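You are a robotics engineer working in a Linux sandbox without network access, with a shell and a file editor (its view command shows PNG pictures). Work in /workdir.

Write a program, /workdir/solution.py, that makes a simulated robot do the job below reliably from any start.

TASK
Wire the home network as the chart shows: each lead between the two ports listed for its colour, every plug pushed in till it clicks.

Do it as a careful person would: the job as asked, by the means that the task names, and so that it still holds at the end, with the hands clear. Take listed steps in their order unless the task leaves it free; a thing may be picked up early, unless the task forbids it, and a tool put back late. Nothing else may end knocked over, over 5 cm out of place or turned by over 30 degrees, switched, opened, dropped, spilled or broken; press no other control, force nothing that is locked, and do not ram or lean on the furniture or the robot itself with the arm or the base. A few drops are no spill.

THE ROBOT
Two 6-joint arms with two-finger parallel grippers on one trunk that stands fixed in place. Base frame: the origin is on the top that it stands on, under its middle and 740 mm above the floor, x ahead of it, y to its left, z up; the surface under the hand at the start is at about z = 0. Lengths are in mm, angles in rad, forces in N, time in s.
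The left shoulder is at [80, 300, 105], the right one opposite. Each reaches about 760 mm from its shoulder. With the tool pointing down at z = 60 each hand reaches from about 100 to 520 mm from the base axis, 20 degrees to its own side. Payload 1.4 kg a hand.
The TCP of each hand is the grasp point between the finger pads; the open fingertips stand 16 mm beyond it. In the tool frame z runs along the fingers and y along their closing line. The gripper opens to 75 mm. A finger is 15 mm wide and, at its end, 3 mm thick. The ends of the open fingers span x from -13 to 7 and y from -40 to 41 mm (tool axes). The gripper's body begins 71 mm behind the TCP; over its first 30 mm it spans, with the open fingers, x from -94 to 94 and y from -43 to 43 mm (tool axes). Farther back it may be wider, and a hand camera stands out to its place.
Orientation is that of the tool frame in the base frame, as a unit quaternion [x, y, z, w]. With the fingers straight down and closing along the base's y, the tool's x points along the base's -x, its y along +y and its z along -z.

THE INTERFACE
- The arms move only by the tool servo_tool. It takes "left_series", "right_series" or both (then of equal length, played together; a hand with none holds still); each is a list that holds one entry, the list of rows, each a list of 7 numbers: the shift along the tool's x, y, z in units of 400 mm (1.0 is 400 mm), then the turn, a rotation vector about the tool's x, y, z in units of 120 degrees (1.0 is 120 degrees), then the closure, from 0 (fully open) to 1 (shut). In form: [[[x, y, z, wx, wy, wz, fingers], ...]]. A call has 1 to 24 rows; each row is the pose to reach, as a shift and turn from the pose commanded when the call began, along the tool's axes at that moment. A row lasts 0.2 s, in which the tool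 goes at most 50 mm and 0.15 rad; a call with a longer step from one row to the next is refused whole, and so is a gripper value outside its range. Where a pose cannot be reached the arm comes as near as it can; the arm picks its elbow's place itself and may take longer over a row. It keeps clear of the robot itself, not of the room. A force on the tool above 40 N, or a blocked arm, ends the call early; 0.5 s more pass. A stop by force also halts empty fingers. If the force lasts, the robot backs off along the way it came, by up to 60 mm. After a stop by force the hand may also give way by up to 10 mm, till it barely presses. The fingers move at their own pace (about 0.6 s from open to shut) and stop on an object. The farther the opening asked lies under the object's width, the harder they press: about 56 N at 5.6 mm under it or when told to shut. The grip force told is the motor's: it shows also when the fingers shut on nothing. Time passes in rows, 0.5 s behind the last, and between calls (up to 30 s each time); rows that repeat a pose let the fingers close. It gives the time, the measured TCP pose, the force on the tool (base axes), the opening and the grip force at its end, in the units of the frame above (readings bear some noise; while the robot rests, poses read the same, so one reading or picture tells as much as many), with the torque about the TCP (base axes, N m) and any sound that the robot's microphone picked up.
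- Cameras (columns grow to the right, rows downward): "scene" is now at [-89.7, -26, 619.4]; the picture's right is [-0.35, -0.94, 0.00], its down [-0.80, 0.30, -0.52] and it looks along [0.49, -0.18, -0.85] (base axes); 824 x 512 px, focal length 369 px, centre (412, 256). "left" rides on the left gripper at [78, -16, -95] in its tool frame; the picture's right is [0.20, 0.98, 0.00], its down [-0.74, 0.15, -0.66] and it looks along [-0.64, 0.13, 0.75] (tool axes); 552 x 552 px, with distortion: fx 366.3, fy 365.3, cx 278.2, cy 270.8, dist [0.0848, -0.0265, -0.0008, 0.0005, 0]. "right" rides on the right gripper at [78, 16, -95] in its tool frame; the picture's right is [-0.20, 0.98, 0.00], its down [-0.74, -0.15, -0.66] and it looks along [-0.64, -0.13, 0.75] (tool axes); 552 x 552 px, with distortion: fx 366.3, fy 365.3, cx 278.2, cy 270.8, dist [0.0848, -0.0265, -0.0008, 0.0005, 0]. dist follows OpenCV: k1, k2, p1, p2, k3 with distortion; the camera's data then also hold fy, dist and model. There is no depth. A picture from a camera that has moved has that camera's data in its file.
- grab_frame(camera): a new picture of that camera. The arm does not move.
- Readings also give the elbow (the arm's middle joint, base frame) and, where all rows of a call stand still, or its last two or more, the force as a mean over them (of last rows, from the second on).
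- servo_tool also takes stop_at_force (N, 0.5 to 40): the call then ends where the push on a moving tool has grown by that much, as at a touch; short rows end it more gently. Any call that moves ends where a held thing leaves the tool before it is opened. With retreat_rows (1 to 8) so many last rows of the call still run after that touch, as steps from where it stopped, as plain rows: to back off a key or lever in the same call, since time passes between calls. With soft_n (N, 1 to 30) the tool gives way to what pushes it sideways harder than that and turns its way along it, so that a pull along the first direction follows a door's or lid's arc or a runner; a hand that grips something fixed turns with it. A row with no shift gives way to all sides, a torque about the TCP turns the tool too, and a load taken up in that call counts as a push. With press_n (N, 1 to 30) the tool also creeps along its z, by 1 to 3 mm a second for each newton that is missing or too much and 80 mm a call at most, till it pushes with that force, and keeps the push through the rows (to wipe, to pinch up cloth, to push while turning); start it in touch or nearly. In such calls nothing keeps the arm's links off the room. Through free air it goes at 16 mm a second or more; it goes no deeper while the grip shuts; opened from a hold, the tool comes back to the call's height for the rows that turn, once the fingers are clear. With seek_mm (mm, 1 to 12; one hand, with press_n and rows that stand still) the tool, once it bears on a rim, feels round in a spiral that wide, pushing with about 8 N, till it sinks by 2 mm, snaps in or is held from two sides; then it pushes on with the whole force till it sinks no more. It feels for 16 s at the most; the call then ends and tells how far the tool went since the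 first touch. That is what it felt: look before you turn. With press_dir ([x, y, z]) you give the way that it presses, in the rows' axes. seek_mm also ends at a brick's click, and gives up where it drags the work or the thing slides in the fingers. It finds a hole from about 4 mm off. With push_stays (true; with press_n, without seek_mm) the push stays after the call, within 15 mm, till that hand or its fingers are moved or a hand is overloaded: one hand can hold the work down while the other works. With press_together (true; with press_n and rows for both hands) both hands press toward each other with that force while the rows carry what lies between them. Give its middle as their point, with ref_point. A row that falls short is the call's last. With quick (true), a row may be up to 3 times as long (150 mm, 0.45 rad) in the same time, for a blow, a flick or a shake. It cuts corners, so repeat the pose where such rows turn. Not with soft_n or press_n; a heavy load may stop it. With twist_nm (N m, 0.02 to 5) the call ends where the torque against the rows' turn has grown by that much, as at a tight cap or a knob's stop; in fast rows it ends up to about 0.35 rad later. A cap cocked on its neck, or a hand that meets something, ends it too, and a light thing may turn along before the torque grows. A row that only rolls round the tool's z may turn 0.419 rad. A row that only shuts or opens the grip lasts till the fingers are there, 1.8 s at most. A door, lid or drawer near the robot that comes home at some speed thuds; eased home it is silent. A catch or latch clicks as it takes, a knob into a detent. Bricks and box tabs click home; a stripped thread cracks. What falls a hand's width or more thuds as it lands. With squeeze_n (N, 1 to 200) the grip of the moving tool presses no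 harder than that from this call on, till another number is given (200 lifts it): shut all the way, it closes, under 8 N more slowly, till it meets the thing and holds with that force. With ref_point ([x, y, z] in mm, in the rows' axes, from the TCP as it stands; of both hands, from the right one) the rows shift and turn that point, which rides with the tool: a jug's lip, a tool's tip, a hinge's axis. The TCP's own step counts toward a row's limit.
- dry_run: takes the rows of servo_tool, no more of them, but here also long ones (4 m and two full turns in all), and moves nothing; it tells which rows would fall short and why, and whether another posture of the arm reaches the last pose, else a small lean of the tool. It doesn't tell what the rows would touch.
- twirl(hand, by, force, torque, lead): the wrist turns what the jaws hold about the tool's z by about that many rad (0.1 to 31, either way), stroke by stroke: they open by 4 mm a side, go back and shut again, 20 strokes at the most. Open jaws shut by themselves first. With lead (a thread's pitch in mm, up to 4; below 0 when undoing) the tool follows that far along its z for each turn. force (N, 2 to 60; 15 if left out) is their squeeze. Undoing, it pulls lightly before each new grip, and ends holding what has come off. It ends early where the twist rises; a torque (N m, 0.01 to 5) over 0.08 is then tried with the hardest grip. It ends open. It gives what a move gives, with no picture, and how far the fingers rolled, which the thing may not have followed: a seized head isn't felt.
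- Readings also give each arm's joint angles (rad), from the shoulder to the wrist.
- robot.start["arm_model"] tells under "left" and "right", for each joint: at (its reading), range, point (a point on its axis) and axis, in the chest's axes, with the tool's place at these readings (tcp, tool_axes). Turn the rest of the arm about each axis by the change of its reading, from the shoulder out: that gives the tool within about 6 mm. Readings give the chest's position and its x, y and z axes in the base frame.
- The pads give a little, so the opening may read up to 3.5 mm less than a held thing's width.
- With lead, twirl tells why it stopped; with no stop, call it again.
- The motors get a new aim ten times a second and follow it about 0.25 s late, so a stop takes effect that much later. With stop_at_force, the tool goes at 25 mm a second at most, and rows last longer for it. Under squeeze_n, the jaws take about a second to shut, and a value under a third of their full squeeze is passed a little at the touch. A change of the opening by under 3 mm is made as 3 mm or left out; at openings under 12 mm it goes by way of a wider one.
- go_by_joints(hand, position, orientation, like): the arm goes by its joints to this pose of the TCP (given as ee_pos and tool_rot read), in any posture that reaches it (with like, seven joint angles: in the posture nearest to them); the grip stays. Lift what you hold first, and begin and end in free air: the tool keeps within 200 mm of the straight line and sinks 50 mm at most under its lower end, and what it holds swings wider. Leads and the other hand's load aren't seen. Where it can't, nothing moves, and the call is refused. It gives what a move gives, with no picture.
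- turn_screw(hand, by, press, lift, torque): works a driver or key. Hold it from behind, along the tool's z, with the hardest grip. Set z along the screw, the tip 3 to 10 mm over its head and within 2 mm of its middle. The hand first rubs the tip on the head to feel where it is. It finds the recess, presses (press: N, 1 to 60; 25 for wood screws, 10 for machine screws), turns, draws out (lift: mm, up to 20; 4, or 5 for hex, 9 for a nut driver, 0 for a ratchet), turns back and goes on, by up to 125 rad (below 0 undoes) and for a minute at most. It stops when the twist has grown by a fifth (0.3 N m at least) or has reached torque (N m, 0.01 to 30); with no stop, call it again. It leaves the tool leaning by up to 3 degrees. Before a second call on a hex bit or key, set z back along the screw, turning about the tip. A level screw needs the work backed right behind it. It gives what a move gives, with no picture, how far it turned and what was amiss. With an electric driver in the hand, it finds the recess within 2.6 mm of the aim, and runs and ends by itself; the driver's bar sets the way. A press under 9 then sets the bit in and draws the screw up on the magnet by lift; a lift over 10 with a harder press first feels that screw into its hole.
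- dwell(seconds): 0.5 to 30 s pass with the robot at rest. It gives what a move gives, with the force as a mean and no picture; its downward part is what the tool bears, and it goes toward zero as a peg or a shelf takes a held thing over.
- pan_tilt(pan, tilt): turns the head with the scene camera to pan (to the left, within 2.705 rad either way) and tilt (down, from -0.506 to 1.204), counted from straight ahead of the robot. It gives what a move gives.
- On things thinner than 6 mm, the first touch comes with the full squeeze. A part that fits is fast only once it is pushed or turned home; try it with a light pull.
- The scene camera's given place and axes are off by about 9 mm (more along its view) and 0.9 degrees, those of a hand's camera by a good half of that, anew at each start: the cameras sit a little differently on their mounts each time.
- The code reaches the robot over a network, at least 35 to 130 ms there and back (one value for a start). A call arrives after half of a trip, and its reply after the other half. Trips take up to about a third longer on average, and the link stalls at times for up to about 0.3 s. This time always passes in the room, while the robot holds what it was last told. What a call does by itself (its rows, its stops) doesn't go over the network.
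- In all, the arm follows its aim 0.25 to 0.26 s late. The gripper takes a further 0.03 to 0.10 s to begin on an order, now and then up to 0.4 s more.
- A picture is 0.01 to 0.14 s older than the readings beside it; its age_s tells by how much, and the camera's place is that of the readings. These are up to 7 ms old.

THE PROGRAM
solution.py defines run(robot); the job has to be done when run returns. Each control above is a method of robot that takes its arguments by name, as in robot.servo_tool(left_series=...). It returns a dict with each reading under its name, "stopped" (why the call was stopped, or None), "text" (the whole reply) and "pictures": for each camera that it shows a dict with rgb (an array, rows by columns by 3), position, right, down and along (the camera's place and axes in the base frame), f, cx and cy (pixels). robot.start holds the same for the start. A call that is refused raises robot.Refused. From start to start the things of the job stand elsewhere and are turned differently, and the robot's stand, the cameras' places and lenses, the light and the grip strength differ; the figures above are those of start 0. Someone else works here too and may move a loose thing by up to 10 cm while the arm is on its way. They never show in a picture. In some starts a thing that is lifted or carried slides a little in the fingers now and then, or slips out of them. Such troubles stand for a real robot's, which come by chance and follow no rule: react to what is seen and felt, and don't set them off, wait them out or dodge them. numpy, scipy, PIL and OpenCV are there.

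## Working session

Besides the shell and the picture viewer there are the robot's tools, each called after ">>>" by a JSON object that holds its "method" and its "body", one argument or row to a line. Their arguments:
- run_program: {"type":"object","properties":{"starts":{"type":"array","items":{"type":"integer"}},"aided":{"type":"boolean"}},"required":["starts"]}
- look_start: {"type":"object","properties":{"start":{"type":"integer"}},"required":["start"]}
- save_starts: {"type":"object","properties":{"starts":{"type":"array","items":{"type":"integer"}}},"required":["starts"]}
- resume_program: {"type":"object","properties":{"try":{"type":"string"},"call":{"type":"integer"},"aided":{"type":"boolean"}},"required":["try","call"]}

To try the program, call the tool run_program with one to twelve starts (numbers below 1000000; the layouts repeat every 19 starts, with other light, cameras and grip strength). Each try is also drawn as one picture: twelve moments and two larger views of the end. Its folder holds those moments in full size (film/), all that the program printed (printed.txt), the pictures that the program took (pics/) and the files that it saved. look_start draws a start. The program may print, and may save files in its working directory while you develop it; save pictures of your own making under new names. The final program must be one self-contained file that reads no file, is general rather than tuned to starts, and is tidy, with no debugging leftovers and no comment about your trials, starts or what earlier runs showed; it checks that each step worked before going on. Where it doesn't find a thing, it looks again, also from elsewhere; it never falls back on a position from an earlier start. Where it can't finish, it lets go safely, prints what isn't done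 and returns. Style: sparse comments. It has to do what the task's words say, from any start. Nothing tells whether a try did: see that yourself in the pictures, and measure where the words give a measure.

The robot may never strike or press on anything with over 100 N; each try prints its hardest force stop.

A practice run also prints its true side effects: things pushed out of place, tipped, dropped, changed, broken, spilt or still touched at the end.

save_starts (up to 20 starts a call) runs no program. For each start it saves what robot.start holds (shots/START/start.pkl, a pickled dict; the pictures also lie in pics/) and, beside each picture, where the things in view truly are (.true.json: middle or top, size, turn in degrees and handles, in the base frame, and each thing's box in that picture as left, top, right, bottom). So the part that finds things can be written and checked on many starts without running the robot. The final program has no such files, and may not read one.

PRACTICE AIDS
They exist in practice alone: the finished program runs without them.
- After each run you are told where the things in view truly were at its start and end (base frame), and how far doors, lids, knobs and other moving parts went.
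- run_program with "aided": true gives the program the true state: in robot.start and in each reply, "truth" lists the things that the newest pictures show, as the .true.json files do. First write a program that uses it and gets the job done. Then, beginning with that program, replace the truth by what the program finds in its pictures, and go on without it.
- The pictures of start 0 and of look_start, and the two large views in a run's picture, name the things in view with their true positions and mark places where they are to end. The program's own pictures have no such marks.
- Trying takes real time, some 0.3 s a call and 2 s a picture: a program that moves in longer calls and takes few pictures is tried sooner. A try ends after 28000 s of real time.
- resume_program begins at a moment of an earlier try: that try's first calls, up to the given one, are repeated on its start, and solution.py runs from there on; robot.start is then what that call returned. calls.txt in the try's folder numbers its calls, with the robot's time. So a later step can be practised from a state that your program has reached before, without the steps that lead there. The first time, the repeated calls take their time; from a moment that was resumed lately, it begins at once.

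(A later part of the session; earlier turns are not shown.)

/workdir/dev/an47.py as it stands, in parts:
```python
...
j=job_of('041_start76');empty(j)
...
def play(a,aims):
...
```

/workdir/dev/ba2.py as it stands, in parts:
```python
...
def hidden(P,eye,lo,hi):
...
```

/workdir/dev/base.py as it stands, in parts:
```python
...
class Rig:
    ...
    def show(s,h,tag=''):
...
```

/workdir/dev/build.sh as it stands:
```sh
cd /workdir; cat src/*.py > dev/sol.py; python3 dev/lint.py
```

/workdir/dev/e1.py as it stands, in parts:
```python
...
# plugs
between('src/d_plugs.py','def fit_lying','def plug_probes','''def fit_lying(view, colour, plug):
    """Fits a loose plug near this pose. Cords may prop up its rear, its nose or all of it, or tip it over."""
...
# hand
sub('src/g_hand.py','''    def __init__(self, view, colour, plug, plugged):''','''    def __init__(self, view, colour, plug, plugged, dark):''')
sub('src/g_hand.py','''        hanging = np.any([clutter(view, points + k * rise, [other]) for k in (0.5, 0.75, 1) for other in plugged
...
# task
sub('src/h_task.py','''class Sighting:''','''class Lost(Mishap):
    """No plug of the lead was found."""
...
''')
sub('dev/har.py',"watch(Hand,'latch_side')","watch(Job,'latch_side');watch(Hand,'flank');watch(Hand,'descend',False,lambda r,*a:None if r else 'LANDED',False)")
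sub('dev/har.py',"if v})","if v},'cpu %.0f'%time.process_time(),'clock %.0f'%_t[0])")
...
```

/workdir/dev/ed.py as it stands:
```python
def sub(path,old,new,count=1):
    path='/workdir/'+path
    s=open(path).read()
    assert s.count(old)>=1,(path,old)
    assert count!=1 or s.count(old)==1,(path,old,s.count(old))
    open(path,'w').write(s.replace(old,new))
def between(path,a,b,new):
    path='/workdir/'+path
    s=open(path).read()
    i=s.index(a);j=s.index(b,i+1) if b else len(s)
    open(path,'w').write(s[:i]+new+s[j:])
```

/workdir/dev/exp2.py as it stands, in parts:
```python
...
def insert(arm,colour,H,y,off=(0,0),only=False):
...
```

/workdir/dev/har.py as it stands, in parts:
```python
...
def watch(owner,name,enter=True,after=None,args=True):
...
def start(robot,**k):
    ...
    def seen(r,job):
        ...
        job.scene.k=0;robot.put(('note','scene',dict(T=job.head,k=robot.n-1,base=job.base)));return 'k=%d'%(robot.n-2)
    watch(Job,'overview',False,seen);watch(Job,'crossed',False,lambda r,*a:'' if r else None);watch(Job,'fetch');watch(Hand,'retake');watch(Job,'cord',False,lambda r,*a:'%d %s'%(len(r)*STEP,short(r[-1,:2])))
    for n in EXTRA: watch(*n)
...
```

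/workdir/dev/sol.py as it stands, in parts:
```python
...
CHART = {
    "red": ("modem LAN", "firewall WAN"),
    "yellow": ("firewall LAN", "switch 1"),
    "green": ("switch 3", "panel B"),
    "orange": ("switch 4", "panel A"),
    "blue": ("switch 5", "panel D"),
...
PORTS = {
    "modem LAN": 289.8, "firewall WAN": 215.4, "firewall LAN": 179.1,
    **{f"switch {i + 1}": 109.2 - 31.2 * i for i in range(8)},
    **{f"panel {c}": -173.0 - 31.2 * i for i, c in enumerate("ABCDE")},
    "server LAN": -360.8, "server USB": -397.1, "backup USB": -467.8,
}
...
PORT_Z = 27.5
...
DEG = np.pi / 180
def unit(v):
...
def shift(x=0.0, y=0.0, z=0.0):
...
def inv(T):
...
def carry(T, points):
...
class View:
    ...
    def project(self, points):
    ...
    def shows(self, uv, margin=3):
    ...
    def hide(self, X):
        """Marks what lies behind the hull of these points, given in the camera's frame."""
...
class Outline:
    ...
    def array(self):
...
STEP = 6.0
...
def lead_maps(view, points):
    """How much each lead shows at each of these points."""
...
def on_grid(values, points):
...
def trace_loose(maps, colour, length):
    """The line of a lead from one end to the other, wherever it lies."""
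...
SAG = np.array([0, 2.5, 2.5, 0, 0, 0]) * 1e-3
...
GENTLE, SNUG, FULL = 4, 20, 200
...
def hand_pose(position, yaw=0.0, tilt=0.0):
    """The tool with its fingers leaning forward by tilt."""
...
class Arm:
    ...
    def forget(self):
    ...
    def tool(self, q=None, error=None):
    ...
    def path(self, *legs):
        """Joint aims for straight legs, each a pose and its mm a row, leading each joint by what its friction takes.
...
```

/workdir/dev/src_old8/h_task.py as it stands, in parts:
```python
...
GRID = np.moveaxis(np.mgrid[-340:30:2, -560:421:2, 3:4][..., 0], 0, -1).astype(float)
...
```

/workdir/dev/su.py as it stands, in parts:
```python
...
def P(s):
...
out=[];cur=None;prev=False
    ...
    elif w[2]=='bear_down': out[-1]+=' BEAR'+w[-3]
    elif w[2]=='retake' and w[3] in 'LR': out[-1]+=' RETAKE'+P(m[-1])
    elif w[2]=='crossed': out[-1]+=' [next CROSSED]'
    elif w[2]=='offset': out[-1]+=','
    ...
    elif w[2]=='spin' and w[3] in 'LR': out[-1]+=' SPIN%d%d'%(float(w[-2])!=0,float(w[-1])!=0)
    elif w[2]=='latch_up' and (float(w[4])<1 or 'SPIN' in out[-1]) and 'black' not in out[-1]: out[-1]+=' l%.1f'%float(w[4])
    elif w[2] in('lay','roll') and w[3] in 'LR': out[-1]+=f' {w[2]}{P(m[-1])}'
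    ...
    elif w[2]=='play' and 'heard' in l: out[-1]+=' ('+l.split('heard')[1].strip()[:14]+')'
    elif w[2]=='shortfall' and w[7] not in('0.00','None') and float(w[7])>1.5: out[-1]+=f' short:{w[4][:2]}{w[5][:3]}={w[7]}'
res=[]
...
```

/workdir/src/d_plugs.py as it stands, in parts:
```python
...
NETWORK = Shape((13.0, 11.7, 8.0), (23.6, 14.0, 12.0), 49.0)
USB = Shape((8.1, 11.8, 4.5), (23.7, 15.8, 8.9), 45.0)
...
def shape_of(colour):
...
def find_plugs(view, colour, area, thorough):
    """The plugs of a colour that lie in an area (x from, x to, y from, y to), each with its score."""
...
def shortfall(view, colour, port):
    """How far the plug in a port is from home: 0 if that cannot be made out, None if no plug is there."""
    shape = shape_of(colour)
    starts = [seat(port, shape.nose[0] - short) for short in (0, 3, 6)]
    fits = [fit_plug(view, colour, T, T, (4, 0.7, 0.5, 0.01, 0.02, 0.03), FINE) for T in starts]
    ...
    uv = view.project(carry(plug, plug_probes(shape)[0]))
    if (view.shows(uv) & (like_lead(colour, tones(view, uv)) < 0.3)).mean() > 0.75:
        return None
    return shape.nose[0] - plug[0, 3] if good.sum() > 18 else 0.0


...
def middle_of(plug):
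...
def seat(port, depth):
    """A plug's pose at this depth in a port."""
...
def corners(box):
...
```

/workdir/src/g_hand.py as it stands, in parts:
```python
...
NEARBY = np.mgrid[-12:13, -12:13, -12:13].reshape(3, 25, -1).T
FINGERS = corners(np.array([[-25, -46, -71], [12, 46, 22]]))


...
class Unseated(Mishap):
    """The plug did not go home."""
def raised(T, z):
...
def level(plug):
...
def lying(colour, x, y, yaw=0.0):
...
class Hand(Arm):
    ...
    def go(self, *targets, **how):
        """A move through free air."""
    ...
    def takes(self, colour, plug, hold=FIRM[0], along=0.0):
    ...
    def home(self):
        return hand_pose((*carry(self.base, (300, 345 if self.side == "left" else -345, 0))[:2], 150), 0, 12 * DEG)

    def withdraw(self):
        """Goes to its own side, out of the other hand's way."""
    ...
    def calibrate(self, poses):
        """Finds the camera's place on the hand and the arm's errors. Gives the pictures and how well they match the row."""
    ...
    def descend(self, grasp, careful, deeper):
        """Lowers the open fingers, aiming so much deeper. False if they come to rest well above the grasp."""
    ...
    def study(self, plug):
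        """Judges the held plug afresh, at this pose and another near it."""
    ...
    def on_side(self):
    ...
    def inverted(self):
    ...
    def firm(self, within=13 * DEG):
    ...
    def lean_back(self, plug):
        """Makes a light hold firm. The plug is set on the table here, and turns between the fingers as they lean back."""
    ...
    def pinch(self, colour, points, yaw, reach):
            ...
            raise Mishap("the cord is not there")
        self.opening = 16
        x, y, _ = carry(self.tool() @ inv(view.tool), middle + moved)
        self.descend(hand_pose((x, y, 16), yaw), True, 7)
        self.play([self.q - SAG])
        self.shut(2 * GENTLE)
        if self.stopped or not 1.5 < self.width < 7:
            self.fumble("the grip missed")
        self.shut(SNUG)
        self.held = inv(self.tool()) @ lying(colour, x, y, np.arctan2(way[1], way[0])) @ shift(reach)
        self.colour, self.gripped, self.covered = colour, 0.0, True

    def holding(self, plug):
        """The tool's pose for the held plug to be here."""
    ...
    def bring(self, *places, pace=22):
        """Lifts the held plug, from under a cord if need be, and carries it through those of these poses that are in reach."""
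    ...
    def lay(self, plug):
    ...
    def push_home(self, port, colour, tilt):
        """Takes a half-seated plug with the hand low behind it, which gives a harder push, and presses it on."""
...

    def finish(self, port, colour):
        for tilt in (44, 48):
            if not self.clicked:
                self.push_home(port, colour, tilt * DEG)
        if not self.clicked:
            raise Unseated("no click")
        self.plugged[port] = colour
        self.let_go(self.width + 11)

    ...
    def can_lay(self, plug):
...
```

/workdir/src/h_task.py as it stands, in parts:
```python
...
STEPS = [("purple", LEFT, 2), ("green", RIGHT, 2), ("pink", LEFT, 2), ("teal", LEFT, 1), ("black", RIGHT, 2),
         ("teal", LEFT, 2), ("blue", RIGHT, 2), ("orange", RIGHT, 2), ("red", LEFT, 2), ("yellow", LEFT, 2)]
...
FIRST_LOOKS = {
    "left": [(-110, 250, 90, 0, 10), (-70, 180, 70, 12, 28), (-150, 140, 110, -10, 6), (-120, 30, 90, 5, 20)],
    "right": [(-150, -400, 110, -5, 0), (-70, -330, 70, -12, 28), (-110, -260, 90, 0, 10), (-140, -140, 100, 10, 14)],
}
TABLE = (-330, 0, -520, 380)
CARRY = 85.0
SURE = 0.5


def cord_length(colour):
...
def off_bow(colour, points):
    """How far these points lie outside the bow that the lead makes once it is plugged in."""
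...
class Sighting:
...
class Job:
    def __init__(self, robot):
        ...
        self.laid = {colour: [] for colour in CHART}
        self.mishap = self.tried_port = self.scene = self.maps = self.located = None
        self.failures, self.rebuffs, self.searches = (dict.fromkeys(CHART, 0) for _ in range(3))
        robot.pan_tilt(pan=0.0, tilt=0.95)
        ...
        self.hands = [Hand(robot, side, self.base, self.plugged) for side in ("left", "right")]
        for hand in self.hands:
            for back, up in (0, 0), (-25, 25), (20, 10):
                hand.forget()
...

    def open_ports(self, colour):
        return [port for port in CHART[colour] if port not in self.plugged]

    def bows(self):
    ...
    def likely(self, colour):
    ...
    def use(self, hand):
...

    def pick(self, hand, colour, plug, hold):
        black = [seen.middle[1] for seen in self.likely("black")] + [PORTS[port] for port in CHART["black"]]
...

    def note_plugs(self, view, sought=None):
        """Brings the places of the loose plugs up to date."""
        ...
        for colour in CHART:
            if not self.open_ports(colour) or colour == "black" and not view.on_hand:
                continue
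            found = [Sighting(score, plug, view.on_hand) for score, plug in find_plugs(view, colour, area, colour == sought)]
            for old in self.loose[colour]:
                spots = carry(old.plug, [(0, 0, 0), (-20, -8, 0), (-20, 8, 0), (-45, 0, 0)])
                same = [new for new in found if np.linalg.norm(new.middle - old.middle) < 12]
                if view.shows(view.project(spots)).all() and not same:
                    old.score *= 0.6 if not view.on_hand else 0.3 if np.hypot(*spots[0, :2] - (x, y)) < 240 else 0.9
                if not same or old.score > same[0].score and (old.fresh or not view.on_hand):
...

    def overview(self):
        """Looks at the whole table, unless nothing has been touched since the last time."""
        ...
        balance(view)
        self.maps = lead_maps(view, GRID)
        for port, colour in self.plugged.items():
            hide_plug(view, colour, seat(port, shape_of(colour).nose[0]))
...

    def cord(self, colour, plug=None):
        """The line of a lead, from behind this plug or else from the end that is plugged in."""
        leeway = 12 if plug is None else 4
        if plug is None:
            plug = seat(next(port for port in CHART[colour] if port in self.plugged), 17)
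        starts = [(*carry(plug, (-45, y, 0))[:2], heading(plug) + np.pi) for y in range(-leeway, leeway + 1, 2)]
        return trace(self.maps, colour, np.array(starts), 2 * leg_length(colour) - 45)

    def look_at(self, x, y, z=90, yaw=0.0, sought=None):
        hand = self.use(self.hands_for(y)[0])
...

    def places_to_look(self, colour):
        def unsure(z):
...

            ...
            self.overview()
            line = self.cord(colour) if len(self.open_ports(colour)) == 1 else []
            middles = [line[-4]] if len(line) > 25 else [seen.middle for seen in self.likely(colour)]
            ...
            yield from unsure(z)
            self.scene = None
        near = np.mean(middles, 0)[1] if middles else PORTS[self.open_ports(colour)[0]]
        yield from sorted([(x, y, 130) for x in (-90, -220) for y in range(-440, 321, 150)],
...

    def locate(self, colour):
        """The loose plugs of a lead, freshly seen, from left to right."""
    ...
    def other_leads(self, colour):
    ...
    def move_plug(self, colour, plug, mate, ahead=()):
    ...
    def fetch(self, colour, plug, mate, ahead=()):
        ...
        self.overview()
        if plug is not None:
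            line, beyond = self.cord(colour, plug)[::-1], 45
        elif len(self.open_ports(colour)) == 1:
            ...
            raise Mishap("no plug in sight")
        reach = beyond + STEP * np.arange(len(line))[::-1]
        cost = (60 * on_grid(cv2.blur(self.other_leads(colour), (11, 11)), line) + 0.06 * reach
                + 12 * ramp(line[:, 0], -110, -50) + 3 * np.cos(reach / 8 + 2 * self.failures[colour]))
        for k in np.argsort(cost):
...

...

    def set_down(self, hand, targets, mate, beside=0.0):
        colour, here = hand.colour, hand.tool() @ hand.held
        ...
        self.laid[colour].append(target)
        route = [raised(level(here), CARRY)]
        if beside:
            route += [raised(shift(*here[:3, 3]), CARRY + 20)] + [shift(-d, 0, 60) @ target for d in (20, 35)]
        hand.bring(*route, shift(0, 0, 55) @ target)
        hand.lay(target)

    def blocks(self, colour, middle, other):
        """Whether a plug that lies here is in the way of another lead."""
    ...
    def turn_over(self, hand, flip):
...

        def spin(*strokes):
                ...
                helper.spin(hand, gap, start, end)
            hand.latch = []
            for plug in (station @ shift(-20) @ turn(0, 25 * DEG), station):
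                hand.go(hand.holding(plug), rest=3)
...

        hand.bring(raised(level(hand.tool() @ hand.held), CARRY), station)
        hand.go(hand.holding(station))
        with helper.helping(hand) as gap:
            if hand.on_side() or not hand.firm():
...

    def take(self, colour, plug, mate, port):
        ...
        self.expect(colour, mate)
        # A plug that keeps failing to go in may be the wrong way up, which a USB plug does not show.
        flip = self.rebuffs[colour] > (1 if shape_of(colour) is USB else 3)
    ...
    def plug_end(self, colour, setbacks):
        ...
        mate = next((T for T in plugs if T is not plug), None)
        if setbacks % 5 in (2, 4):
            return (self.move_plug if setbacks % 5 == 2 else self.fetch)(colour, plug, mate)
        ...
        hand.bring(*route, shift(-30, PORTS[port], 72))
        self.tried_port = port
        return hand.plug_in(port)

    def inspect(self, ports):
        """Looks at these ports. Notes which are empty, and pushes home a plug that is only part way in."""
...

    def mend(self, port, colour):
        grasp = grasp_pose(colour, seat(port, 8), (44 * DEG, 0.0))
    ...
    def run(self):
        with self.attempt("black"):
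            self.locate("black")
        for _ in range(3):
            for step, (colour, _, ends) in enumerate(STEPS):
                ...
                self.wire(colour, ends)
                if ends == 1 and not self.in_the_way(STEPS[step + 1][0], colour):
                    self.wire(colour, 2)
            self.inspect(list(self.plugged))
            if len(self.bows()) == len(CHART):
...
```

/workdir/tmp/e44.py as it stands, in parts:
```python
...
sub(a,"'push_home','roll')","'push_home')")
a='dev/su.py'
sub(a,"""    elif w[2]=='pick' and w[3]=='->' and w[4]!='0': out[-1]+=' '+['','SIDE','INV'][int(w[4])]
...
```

View /workdir/v/m.png

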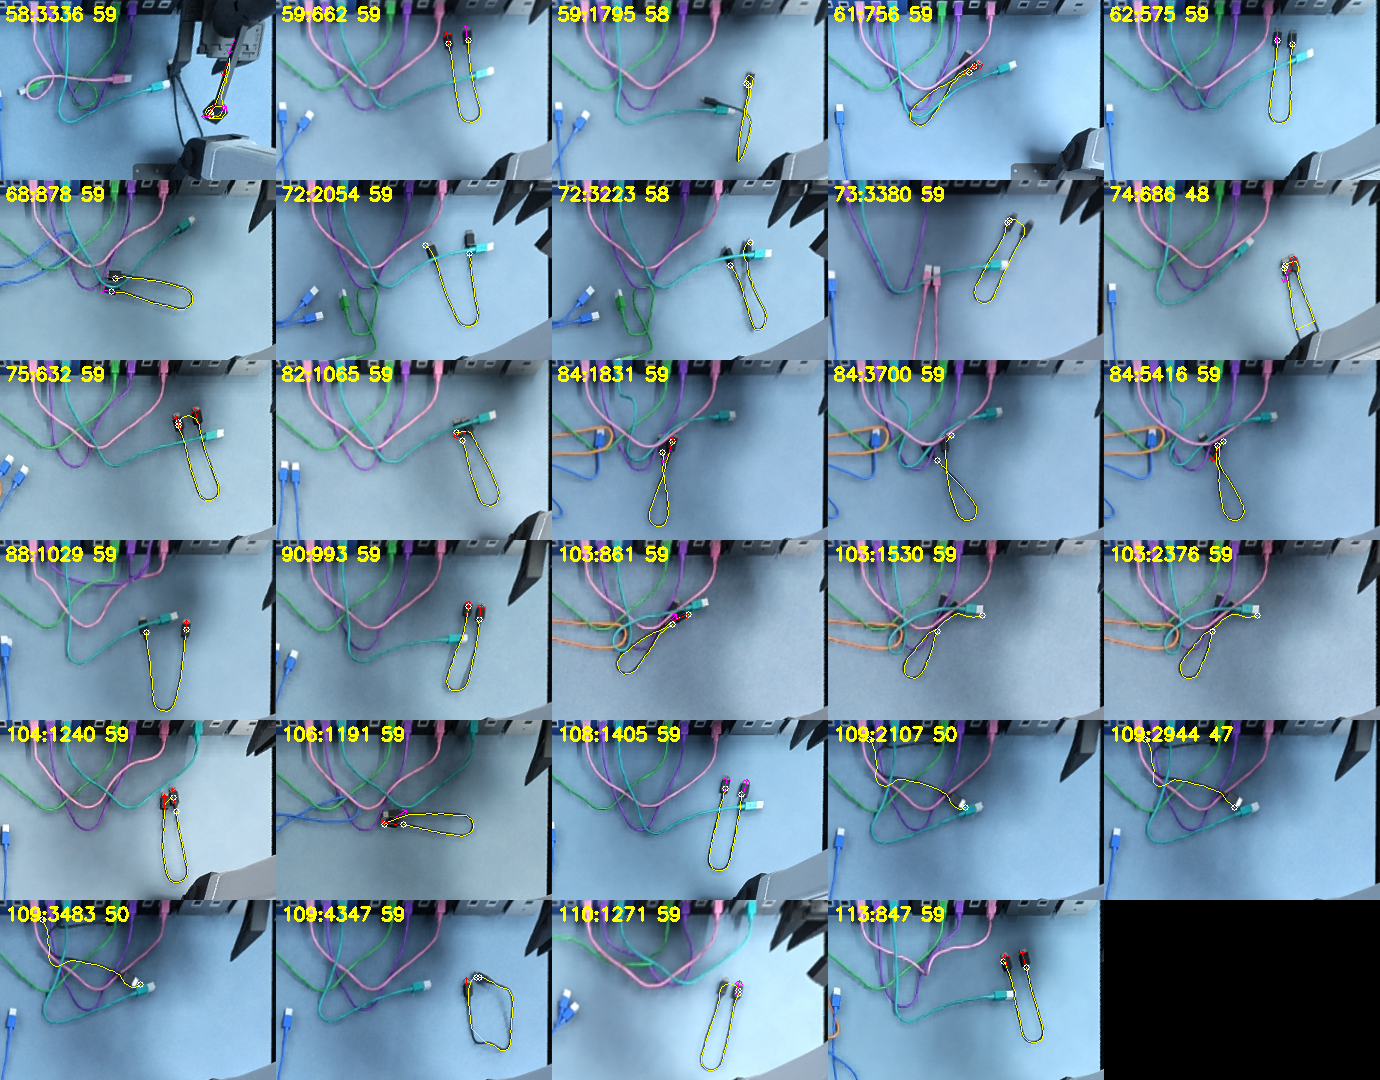

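```bash
cd /workdir && python3 - <<'E'
import sys;sys.path.insert(0,'dev')
from ed import *
H='src/h_task.py';G='src/g_hand.py'
sub(G,"FINGERS = corners(np.array([[-25, -46, -71], [12, 46, 22]]))\n","")
between(G,"        self.opening = 16\n","        if self.stopped or not 1.5 <",'''        x, y, _ = carry(self.tool() @ inv(view.tool), middle + moved)
        for dodge in (0, 3.5, -3.5):
            self.opening = 16
            self.descend(hand_pose((x, y, 16), yaw) @ shift(0, dodge), True, 9)
            self.play([self.q - SAG])
            self.shut(2 * GENTLE)
            if self.stopped or self.width > 1.5:
                break
''')
sub(G,'''    def finish(self, port, colour):
        for tilt in (44, 48):
            if not self.clicked:
                self.push_home(port, colour, tilt * DEG)
        if not self.clicked:
            raise Unseated("no click")
''','''    def finish(self, port, colour):
        for tilt in (44, 48):
            if not self.clicked:
                self.push_home(port, colour, tilt * DEG)
        if not self.clicked and port not in self.plugged:
            raise Unseated("no click")
''')
sub(H,'''CARRY = 85.0
SURE = 0.5
''','''CARRY, HIGH = 85.0, 170.0
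SURE = 0.5
# What the robot hides of the table: its fingers, in the tool frame, and its posts and their plates.
FINGERS = np.vstack([corners(np.array(box)) for box in ([(-25, -46, 0), (12, 46, 22)], [(-70, -70, -71), (15, 70, -60)])])
POSTS = [corners(np.array(box) * (1, side, 1)) for side in (-1, 1)
         for box in ([(-40, 0, 0), (45, 50, 60)], [(-40, 185, 0), (85, 415, 15)], [(-30, 250, 0), (115, 350, 150)])]
''')
sub(H,"self.mishap = self.tried_port = self.scene = self.maps = self.located = None","self.mishap = self.tried_port = self.scene = self.maps = self.black_cord = self.located = None")
sub(H,"self.failures, self.rebuffs, self.searches = (dict.fromkeys(CHART, 0) for _ in range(3))","self.failures, self.rebuffs, self.searches, self.fetches = (dict.fromkeys(CHART, 0) for _ in range(4))")
between(H,"        for hand in self.hands:\n            for back, up in","    def open_ports",'''        first_views = []
        for hand in self.hands:
            for back, up in (0, 0), (-25, 25), (20, 10):
                hand.forget()
                views, agreement = hand.calibrate(np.add(FIRST_LOOKS[hand.side], (back, 0, up, 0, 0)))
                if agreement > 0.64:
                    break
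            first_views += views
            hand.withdraw()
        self.overview()
        for view in first_views:
            self.note_plugs(view)

''')
between(H,"    def pick(self, hand","    def note_plugs",'''    def from_black(self, plug):
        return np.linalg.norm(self.black_cord - middle_of(plug), axis=1).min()

    def pick(self, hand, colour, plug, hold):
        self.scene = self.located = None
        self.use(hand).pick(colour, plug, hold, self.from_black(plug) < 70)

    def plugs_in(self, view, colour, area, thorough):
        """Black plugs show poorly from afar and shadows look like them, so they are sought by their cord."""
        if colour != "black":
            return find_plugs(view, colour, area, thorough)
        if not view.on_hand:
            return [(0.35, plug) for plug in self.ends(colour, self.black_cord)]
        return [(score * (1 if self.from_black(plug) < 30 else 0.4), plug) for score, plug in find_plugs(view, colour, area, thorough)]

''')
sub(H,'''            if not self.open_ports(colour) or colour == "black" and not view.on_hand:
                continue
            found = [Sighting(score, plug, view.on_hand) for score, plug in find_plugs(view, colour, area, colour == sought)]
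''','''            if not self.open_ports(colour):
                continue
            found = [Sighting(score, plug, view.on_hand) for score, plug in self.plugs_in(view, colour, area, colour == sought)]
''')
sub(H,'''                if view.shows(view.project(spots)).all() and not same:
                    old.score''','''                if colour == "black" and not view.on_hand:
                    old.score *= 0.9 if self.from_black(old.plug) < 15 else 0.2
                elif view.shows(view.project(spots)).all() and not same:
                    old.score''')
sub(H,'''        self.maps = lead_maps(view, GRID)
        for port''','''        self.maps, clear = lead_maps(view, GRID), view.hidden.copy()
        for post in POSTS:
            view.hide(carry(inv(view.told), post))
        self.maps["black"] *= view.shows(view.project(GRID))
        self.black_cord, view.hidden = self.cord("black"), clear
        for port''')
between(H,"    def cord(self","        starts = [",'''    def cord(self, colour, plug=None):
        """The line of a lead, from behind this plug or else from the end that is plugged in, if one is."""
        if plug is None and len(self.open_ports(colour)) == 2:
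            return trace_loose(self.maps, colour, 2 * leg_length(colour) + 15)
        leeway = 12 if plug is None else 4
        if plug is None:
            plug = seat(next(port for port in CHART[colour] if port in self.plugged), 17)
''')
sub(H,'''    def look_at(self''','''    def ends(self, colour, line):
        """The loose plugs, as the line of their lead suggests them."""
        parts = [line, line[::-1]][:len(self.open_ports(colour)) * (len(line) > 25)]
        return [lying(colour, *part[-1, :2], np.arctan2(*(part[-2] - part[-9])[1::-1])) for part in parts]

    def look_at(self''')
between(H,"            line = self.cord(colour) if len(","            self.scene = None\n        near",'''            ends = [middle_of(plug) for plug in self.ends(colour, self.cord(colour))]
            middles = ends if len(ends) == 1 else [seen.middle for seen in self.likely(colour)] or ends
            if middles:
                yield *np.mean(middles, 0)[:2], z
            yield from unsure(z)
            yield from [(x, y, z) for x, y, _ in ends if np.hypot(*np.mean(middles, 0)[:2] - (x, y)) > 60]
''')
between(H,"        if plug is not None:\n            line, beyond","        reach = beyond",'''        self.fetches[colour] += 1
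        anchored = len(self.open_ports(colour)) == 1
        # Where the legs touch, a line may jump from one to the other, so each end of the lead takes a turn as its start.
        if plug is not None and (self.fetches[colour] % 2 or not anchored):
            line, beyond = self.cord(colour, plug)[::-1], 45
        elif anchored:
            line = self.cord(colour)
            beyond = 2 * leg_length(colour) - 45 - STEP * len(line)
        else:
            line, beyond = self.cord(colour)[::(-1) ** self.fetches[colour]], 5
''')
sub(H,"(60 * on_grid(cv2.blur(self.other_leads(colour), (11, 11)), line) + 0.06 * reach","(60 * on_grid(cv2.blur(self.other_leads(colour), (9, 9)), line) + 0.08 * reach")
sub(H,"3 * np.cos(reach / 8 + 2 * self.failures[colour])","3 * np.cos(reach / 8 + 2 * self.fetches[colour])")
between(H,"        route = [raised(level(here), CARRY)]\n        if beside","        hand.lay(target)\n\n    def blocks",'''        # A plug that hangs by its cord is lifted clear, and the cord is laid out behind it.
        slack = max(np.linalg.norm(hand.held[:3, 3]) - 45, 0)
        route = [shift(*-0.3 * slack * here[:2, 0]) @ raised(level(here), CARRY + 0.3 * slack)]
        if beside:
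            route += [raised(shift(*here[:3, 3]), CARRY + 20)] + [shift(-d, 0, 60) @ target for d in (20, 35)]
        route += [target @ shift(0.5 * slack, 0, 55 + 0.6 * slack), target @ shift(0.15 * slack, 0, 50)]
        hand.bring(*(self.on_leash(colour, plug, slack + 45) for plug in route))
''')
sub(H,'''    def set_down(self''','''    def on_leash(self, colour, plug, grip):
        """This pose, or one nearer to the lead's port if it would draw the cord taut. The hand is so far behind the nose."""
        for port in set(CHART[colour]) & set(self.plugged):
            way = carry(plug, (-grip - 15, 0, 0)) - (-50, PORTS[port], PORT_Z)
            plug = shift(*-max(np.linalg.norm(way) + grip - cord_length(colour), 0) * unit(way)) @ plug
        return plug

    def set_down(self''')
between(H,"            hand.latch = []\n            for plug in (station","\n        hand.bring(raised",'''            hand.study(station)
''')
sub(H,'''        hand.bring(raised(level(hand.tool() @ hand.held), CARRY), station)
        hand.go(hand.holding(station))
''','''        hand.go(hand.holding(station), pace=22)
''')
between(H,"        # A plug that keeps failing","        return hand\n\n    def plug_end",'''        if not hand.firm():
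            target = next((T for T in self.targets(hand, mate) if hand.takes(colour, T, along=-8) and hand.can_lay(T)), None)
            if target is not None:
                hand.bring(raised(level(plug), 60), raised(target, 60))
                hand.lean_back(target)
        above = raised(level(hand.tool() @ hand.held), CARRY)
        hand.bring(above)
        if shape_of(colour) is NETWORK and min(hand.latch) < 1 and not hand.on_side():
            hand.study(above)
        # A plug that keeps failing to go in may be the wrong way up, which a USB plug does not show.
        flip = hand.inverted() or self.rebuffs[colour] > (1 if shape_of(colour) is USB else 3)
        if flip or hand.on_side() or not hand.firm():
            self.turn_over(hand, flip)
''')
between(H,"        if setbacks % 5 in (2, 4):","        self.tried_port = port",'''        if len(ports) == 2 and setbacks % 5 < 2:
            for this, other in (plug, mate), (mate, plug):
                if this is not None and any(off_bow(bow, middle_of(this)) < -5 for bow in self.bows()):
                    with suppress(Cramped):
                        return self.fetch(colour, this, other)
        if setbacks % 5 in (2, 4):
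            return (self.move_plug if setbacks % 5 == 2 else self.fetch)(colour, plug, mate)
        try:
            hand = self.take(colour, plug, mate, port)
        except Cramped:
            return self.move_plug(colour, plug, mate)
        plug, route = level(hand.tool() @ hand.held), []
        if mate is not None and abs(mate[1, 3] - plug[1, 3]) < 100:
            # Lifted high, the lead passes over its neighbours rather than sweeping them along.
            way = PORTS[port] - plug[1, 3]
            height = HIGH if abs(way) > 140 else CARRY
            route = [raised(plug, height), shift(min(plug[0, 3], -30), plug[1, 3] + np.clip(way, -120, 120), height)]
        hand.bring(*route, shift(-30, PORTS[port], 72))
''')
between(H,"    def inspect(self","    def mend(",'''    def port_view(self, port, aside=25, z=85):
        view = self.look_at(0, PORTS[port] + aside, z)
        view.hidden = view.behind_hand
        return view

    def inspect(self, ports):
        """Looks at these ports. Notes which are empty, and pushes home a plug that is only part way in."""
        view = None
        for port in sorted(ports, key=PORTS.get):
            colour = next(colour for colour in CHART if port in CHART[colour])
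            with self.attempt(colour):
                if view is None or abs(view.T[1, 3] - PORTS[port]) > 50:
                    view = self.port_view(port)
                short = shortfall(view, colour, port)
                for place in (-10, 75), (45, 75), (15, 105):
                    if port in self.plugged and short > 3.5:
                        short = min(short, shortfall(self.port_view(port, *place), colour, port))
                if short == np.inf:
                    self.plugged.pop(port, None)
                elif short > 3.5 or port not in self.plugged:
                    self.mend(port, colour)

''')
sub(H,'''        with self.attempt("black"):
            self.locate("black")
''','')
sub(H,'''                if ends == 1 and not self.in_the_way(STEPS[step + 1][0], colour):
                    self.wire(colour, 2)
''','''                if ends == 1:
                    with self.attempt(colour):
                        self.overview()
                    if not self.in_the_way(STEPS[step + 1][0], colour):
                        self.wire(colour, 2)
''')
D='src/d_plugs.py'
sub(D,"0 if that cannot be made out, None if no plug is there.","0 if that cannot be made out, infinite if no plug is there.")
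sub(D,'''.mean() > 0.75:
        return None
    return shape.nose[0] - plug[0, 3] if good.sum() > 18 else 0.0''','''.mean() > 0.75:
        return np.inf
    return shape.nose[0] - plug[0, 3] if good.sum() > 18 and view.placed else 0.0''')
sub('dev/har.py',"watch(Hand,'retake')","watch(Hand,'lean_back',True,held);watch(Hand,'study',True,None,False)")
sub('dev/su.py',"""    elif w[2]=='retake' and w[3] in 'LR': out[-1]+=' RETAKE'+P(m[-1])
""","""    elif w[2] in('retake','lean_back') and w[3] in 'LR': out[-1]+=' LEAN'+P(m[-1])
    elif w[2]=='lean_back': out[-1]+=' held'+P(m[-1])
    elif w[2]=='study' and len(w)==3: out[-1]+=' STUDY'
""")
sub('dev/su.py',"(float(w[4])<1 or 'SPIN' in out[-1])","(float(w[4])<1 or 'SPIN' in out[-1] or 'STUDY' in out[-1])")
sub('dev/su.py',"float(w[7])>1.5","float(w[7])>3")
sub('dev/har.py',"watch(Job,'cord',False,lambda r,*a:'%d %s'%(len(r)*STEP,short(r[-1,:2])))","watch(Job,'cord',False,lambda r,j,c,*a:'%d %s %s'%(len(r)*STEP,short(r[0,:2]),short(r[-1,:2])) if j.open_ports(c) else None)")
E
sh dev/build.sh; cat dev/x44.py dev/an47.py | head -70
```

```text
long lines [1822]
import har
from har import *
def act(job):
    L=layout(job,[3,8,13,4,0,1,2]);print('layout',L)
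    coin=int(R[0].start['pictures']['scene']['rgb'].sum())%2
    def flipped(c):
        t=Job.turn_over
        if c=='black': Job.turn_over=lambda s,h,f:(t(s,h,f),t(s,h,f))
        job.rebuffs[c]=9;job.wire(c,2);Job.turn_over=t
    if L==3: job.wire('orange',2)
    if L==8: job.wire(['orange','black'][coin],2);job.wire(['orange','black'][1-coin],2)
    if L==13: job.wire('red',2);job.wire('yellow',2)
    if L==4: job.wire('red',1);flipped('red')
    if L==0: job.wire('black',1);flipped('black')
    if L==1: flipped('teal')
    if L==2:
        ways=Job.ways;job.failures['purple']=1
        Job.ways=lambda s,c,p,holds,y:ways(s,c,p,[LIGHT[0]],y)
        job.wire('purple',2)
def run(robot): har.main(robot,act,limit=480)
# smoke test with a fake robot that follows its aims
from mock import *
import sol,copy
from view import pic
j=job_of('041_start76');empty(j)
P=pic('044_start38',252)
class Fake:
    Refused=ZeroDivisionError
    def grab_frame(s,camera): return {'pictures':{camera:P}}
    def dry_run(s,**k): return {'text':'ok'}
for h in j.hands: h.robot=Fake()
def play(a,aims):
    aims=a.spaced(aims);a.rows(aims);a.aim=aims[-1];a.q=aims[-1]+SAG;a.width=a.opening or 11.8;return True
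Arm.play=play
H=j.hands[1];P0=lying('teal',-100,-300)
H.travel(grasp_pose('teal',P0));H.close_on('teal',P0,3);print(H.on_side(),H.firm(),H.bare())
H.retake(P0)
import time;t=time.time();j.turn_over(H,True);print('ok',time.time()-t,H.held[:3,3])
```

```bash
cd /workdir && ls && wc -l src/* && cat solution.py && cat dev/build.sh && cat dev/har.py && cat dev/x44.py && cat dev/an47.py
```

```text
dev
pics
runs
shots
solution.py
src
src_old2
src_old3
src_old4
src_old5
src_old6
src_old7
start0
tmp
v
   150 src/a_geom.py
   210 src/b_edges.py
    76 src/c_fingers.py
   339 src/d_plugs.py
    76 src/e_cords.py
    43 src/e_kin.py
   256 src/f_arm.py
   559 src/g_hand.py
   590 src/h_task.py
  2299 total
import sys
sys.path.insert(0,"/workdir/dev")
import har
def run(robot): har.main(robot,limit=2200)
cd /workdir; cat src/*.py > dev/sol.py; python3 dev/lint.py
"""dev harness: logs calls of the skills."""
import sys,functools,pickle,time
sys.path.insert(0,'/workdir/dev')
import sol
from sol import *
from trace_ import Proxy,Handover
R=[None];OUT=[None];depth=[0]
def f6(T): return np.r_[T[:3,3],angles(T)/DEG]
def short(a):
    if isinstance(a,np.ndarray):
        if a.shape==(4,4): return '<'+' '.join('%.1f'%v for v in f6(a)[:3])+' | '+' '.join('%.0f'%v for v in f6(a)[3:])+'>'
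        if a.dtype==bool: return f'{a.sum()}/{len(a)}'
        if a.size<10: return '['+' '.join('%.2f'%v for v in a.ravel())+']'
        return '.'
    if isinstance(a,(list,tuple)): return '('+','.join(short(x) for x in a[:6])+')'
    if isinstance(a,dict): return '{'+','.join(f'{short(k)}:{short(v)}' for k,v in a.items())+'}'
    if isinstance(a,Arm): return a.side[0].upper()
    if isinstance(a,(float,np.floating)): return '%.2f'%a
    if isinstance(a,(str,int,bool,np.bool_,np.integer)) or a is None: return str(a)
    return '.'
_t=[0]
def CLOCK(t):
    _t[0]=(t or {}).get('clock',_t[0]);return _t[0]
def say(*a):
    r=R[0];t=getattr(r,'last',None) if 'last' in r.__dict__ else None
    print('%4d %4.0f'%(r.n-1,CLOCK(t)),' '*depth[0],*a,file=OUT[0],flush=True)
def watch(owner,name,enter=True,after=None,args=True):
    f=getattr(owner,name)
    @functools.wraps(f)
    def g(*a,**k):
        s=name+(' '+' '.join(short(x) for x in a if short(x)!='.') if args else '')
        if enter: say(s)
        depth[0]+=1
        try: r=f(*a,**k)
        except Mishap as e:
            depth[0]-=1;say(name,'MISHAP',e);raise
        depth[0]-=1
        x=after(r,*a,**k) if after else ''
        if x is not None and (not enter or r is not None or x): say((name if enter else s),'->',short(r),x)
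        return r
    setattr(owner,name,g)
def fit_note(r,view,colour,*a,**k):
    R[0].put(('plug',getattr(view,'k',0),dict(T=view.T,P=r[0],colour=colour)))
def after_play(r,a,aims):
    reply=R[0].last;t=reply['text']
    if not r: return 'STOP '+str(reply['stopped'])[:150]
    if 'out of reach' in t: return 'SHORT '+t[max(0,t.find('short')-80):][:200].replace('\n',' ')
    if reply.get('heard') and reply['heard']!='snap': return 'heard '+str(reply['heard'])
def after_look(v,arm,learn=True):
    R[0].put(('note',v.k,dict(T=v.T,mount=arm.mount,width=arm.width,side=arm.side,placed=v.placed,held=arm.held,tool=arm.tool())))
    return None if v.placed else 'NOT PLACED'
def after_picture(v,arm): v.k=R[0].n-1
def start(robot,**k):
    R[0]=robot=Proxy(robot,**k);OUT[0]=open('trace.txt','w')
    watch(Arm,'play',False,after_play,False);watch(sol,'fit_plug',False,fit_note,False)
    watch(Surroundings,'fingers',False,lambda r,s,*a:'COVERED' if s.covered else '',False)
    watch(Arm,'look',False,after_look);watch(Arm,'picture',False,after_picture);watch(Arm,'align',False,lambda r,a:'REFUSED' if a.adrift else '')
    watch(Arm,'shut',False,lambda r,a,s:'w %.1f z %.1f'%(a.width,a.tips()));watch(Arm,'bear_down',False,lambda r,a,s:'w %.1f z %.1f'%(a.width,a.tips()));watch(Hand,'pinch');watch(sol,'cord_shift',False)
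    ft=Arm.feel_table
    def feel(a): z=a.tips();ft(a);say('table %.1f -> %.1f'%(z,a.tips()))
    Arm.feel_table=feel
    held=lambda r,a,*x,**k:'held '+short(turn(0,-TILT)@DOWN@shift(-5,0,-16)@a.held) if a.held is not None else ''
    watch(Hand,'pick');watch(Hand,'hover',False,lambda r,h,c,*a:robot.put(('plug',r[0].k,dict(T=r[0].T,P=r[1],colour=c,final=1))));watch(Hand,'gauge',False,held);watch(Hand,'refit',False,held);watch(sol,'latch_up',False,None,False);watch(Job,'station',False);watch(Hand,'spin');watch(Hand,'take_back',True,held);watch(Hand,'descend',False,lambda r,*a:None if r else 'LANDED',False)
    for n in('lay','plug_in','push_home'): watch(Hand,n)
    watch(Hand,'rock',False,lambda r,a,*x,**k:str(np.round((a.aim-a.q)[3]*1000))+' snap'*a.clicked)
    watch(Hand,'offset',False);watch(sol,'shortfall',False,lambda r,v,*a:'k=%d'%v.k)
    for n in('locate','move_plug','clear','plug_end','turn_over','inspect','mend','put_down'): watch(Job,n)
    def seen(r,job):
        if hasattr(job.scene,'k'): return None
        job.scene.k=0;robot.put(('note','scene',dict(T=job.head,k=robot.n-1,base=job.base)));return 'k=%d'%(robot.n-2)
    watch(Job,'overview',False,seen);watch(Job,'crossed',False,lambda r,*a:'' if r else None);watch(Job,'fetch');watch(Hand,'lean_back',True,held);watch(Hand,'study',True,None,False);watch(Job,'cord',False,lambda r,j,c,*a:'%d %s %s'%(len(r)*STEP,short(r[0,:2]),short(r[-1,:2])) if j.open_ports(c) else None)
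    for n in EXTRA: watch(*n)
    return robot
EXTRA=[]
def main(robot,act=None,**k):
    robot=start(robot,**k);job=None
    try:
        job=Job(robot)
        try: (act or Job.run)(job)
        except Handover:
            print('TIME LIMIT')
            for h in job.hands:
                if h.held is not None: h.let_go(h.width+10)
        job.overview()
    finally:
        if job: print('plugged',len(job.plugged),'failures',{k:v for k,v in job.failures.items() if v},'cpu %.0f'%time.process_time(),'clock %.0f'%_t[0])
O={0:(504,1),1:(407,42),2:(445,107),3:(503,39),4:(410,146),5:(434,45),6:(441,135),7:(434,47),8:(490,113),9:(453,33),10:(457,47),11:(492,99),12:(505,85),13:(457,53),14:(484,58),15:(493,11),16:(493,58),17:(449,39),18:(494,98)}
def layout(job,among):
    o=inv(job.base)[:2,3]
    return min(among,key=lambda k:np.linalg.norm(o-O[k]))
import har
from har import *
def act(job):
    L=layout(job,[3,8,13,4,0,1,2]);print('layout',L)
    coin=int(R[0].start['pictures']['scene']['rgb'].sum())%2
    def flipped(c):
        t=Job.turn_over
        if c=='black': Job.turn_over=lambda s,h,f:(t(s,h,f),t(s,h,f))
        job.rebuffs[c]=9;job.wire(c,2);Job.turn_over=t
    if L==3: job.wire('orange',2)
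    if L==8: job.wire(['orange','black'][coin],2);job.wire(['orange','black'][1-coin],2)
    if L==13: job.wire('red',2);job.wire('yellow',2)
    if L==4: job.wire('red',1);flipped('red')
    if L==0: job.wire('black',1);flipped('black')
    if L==1: flipped('teal')
    if L==2:
        ways=Job.ways;job.failures['purple']=1
        Job.ways=lambda s,c,p,holds,y:ways(s,c,p,[LIGHT[0]],y)
        job.wire('purple',2)
def run(robot): har.main(robot,act,limit=480)
# smoke test with a fake robot that follows its aims
from mock import *
import sol,copy
from view import pic
j=job_of('041_start76');empty(j)
P=pic('044_start38',252)
class Fake:
    Refused=ZeroDivisionError
    def grab_frame(s,camera): return {'pictures':{camera:P}}
    def dry_run(s,**k): return {'text':'ok'}
for h in j.hands: h.robot=Fake()
def play(a,aims):
    aims=a.spaced(aims);a.rows(aims);a.aim=aims[-1];a.q=aims[-1]+SAG;a.width=a.opening or 11.8;return True
Arm.play=play
H=j.hands[1];P0=lying('teal',-100,-300)
H.travel(grasp_pose('teal',P0));H.close_on('teal',P0,3);print(H.on_side(),H.firm(),H.bare())
H.retake(P0)
import time;t=time.time();j.turn_over(H,True);print('ok',time.time()-t,H.held[:3,3])
```

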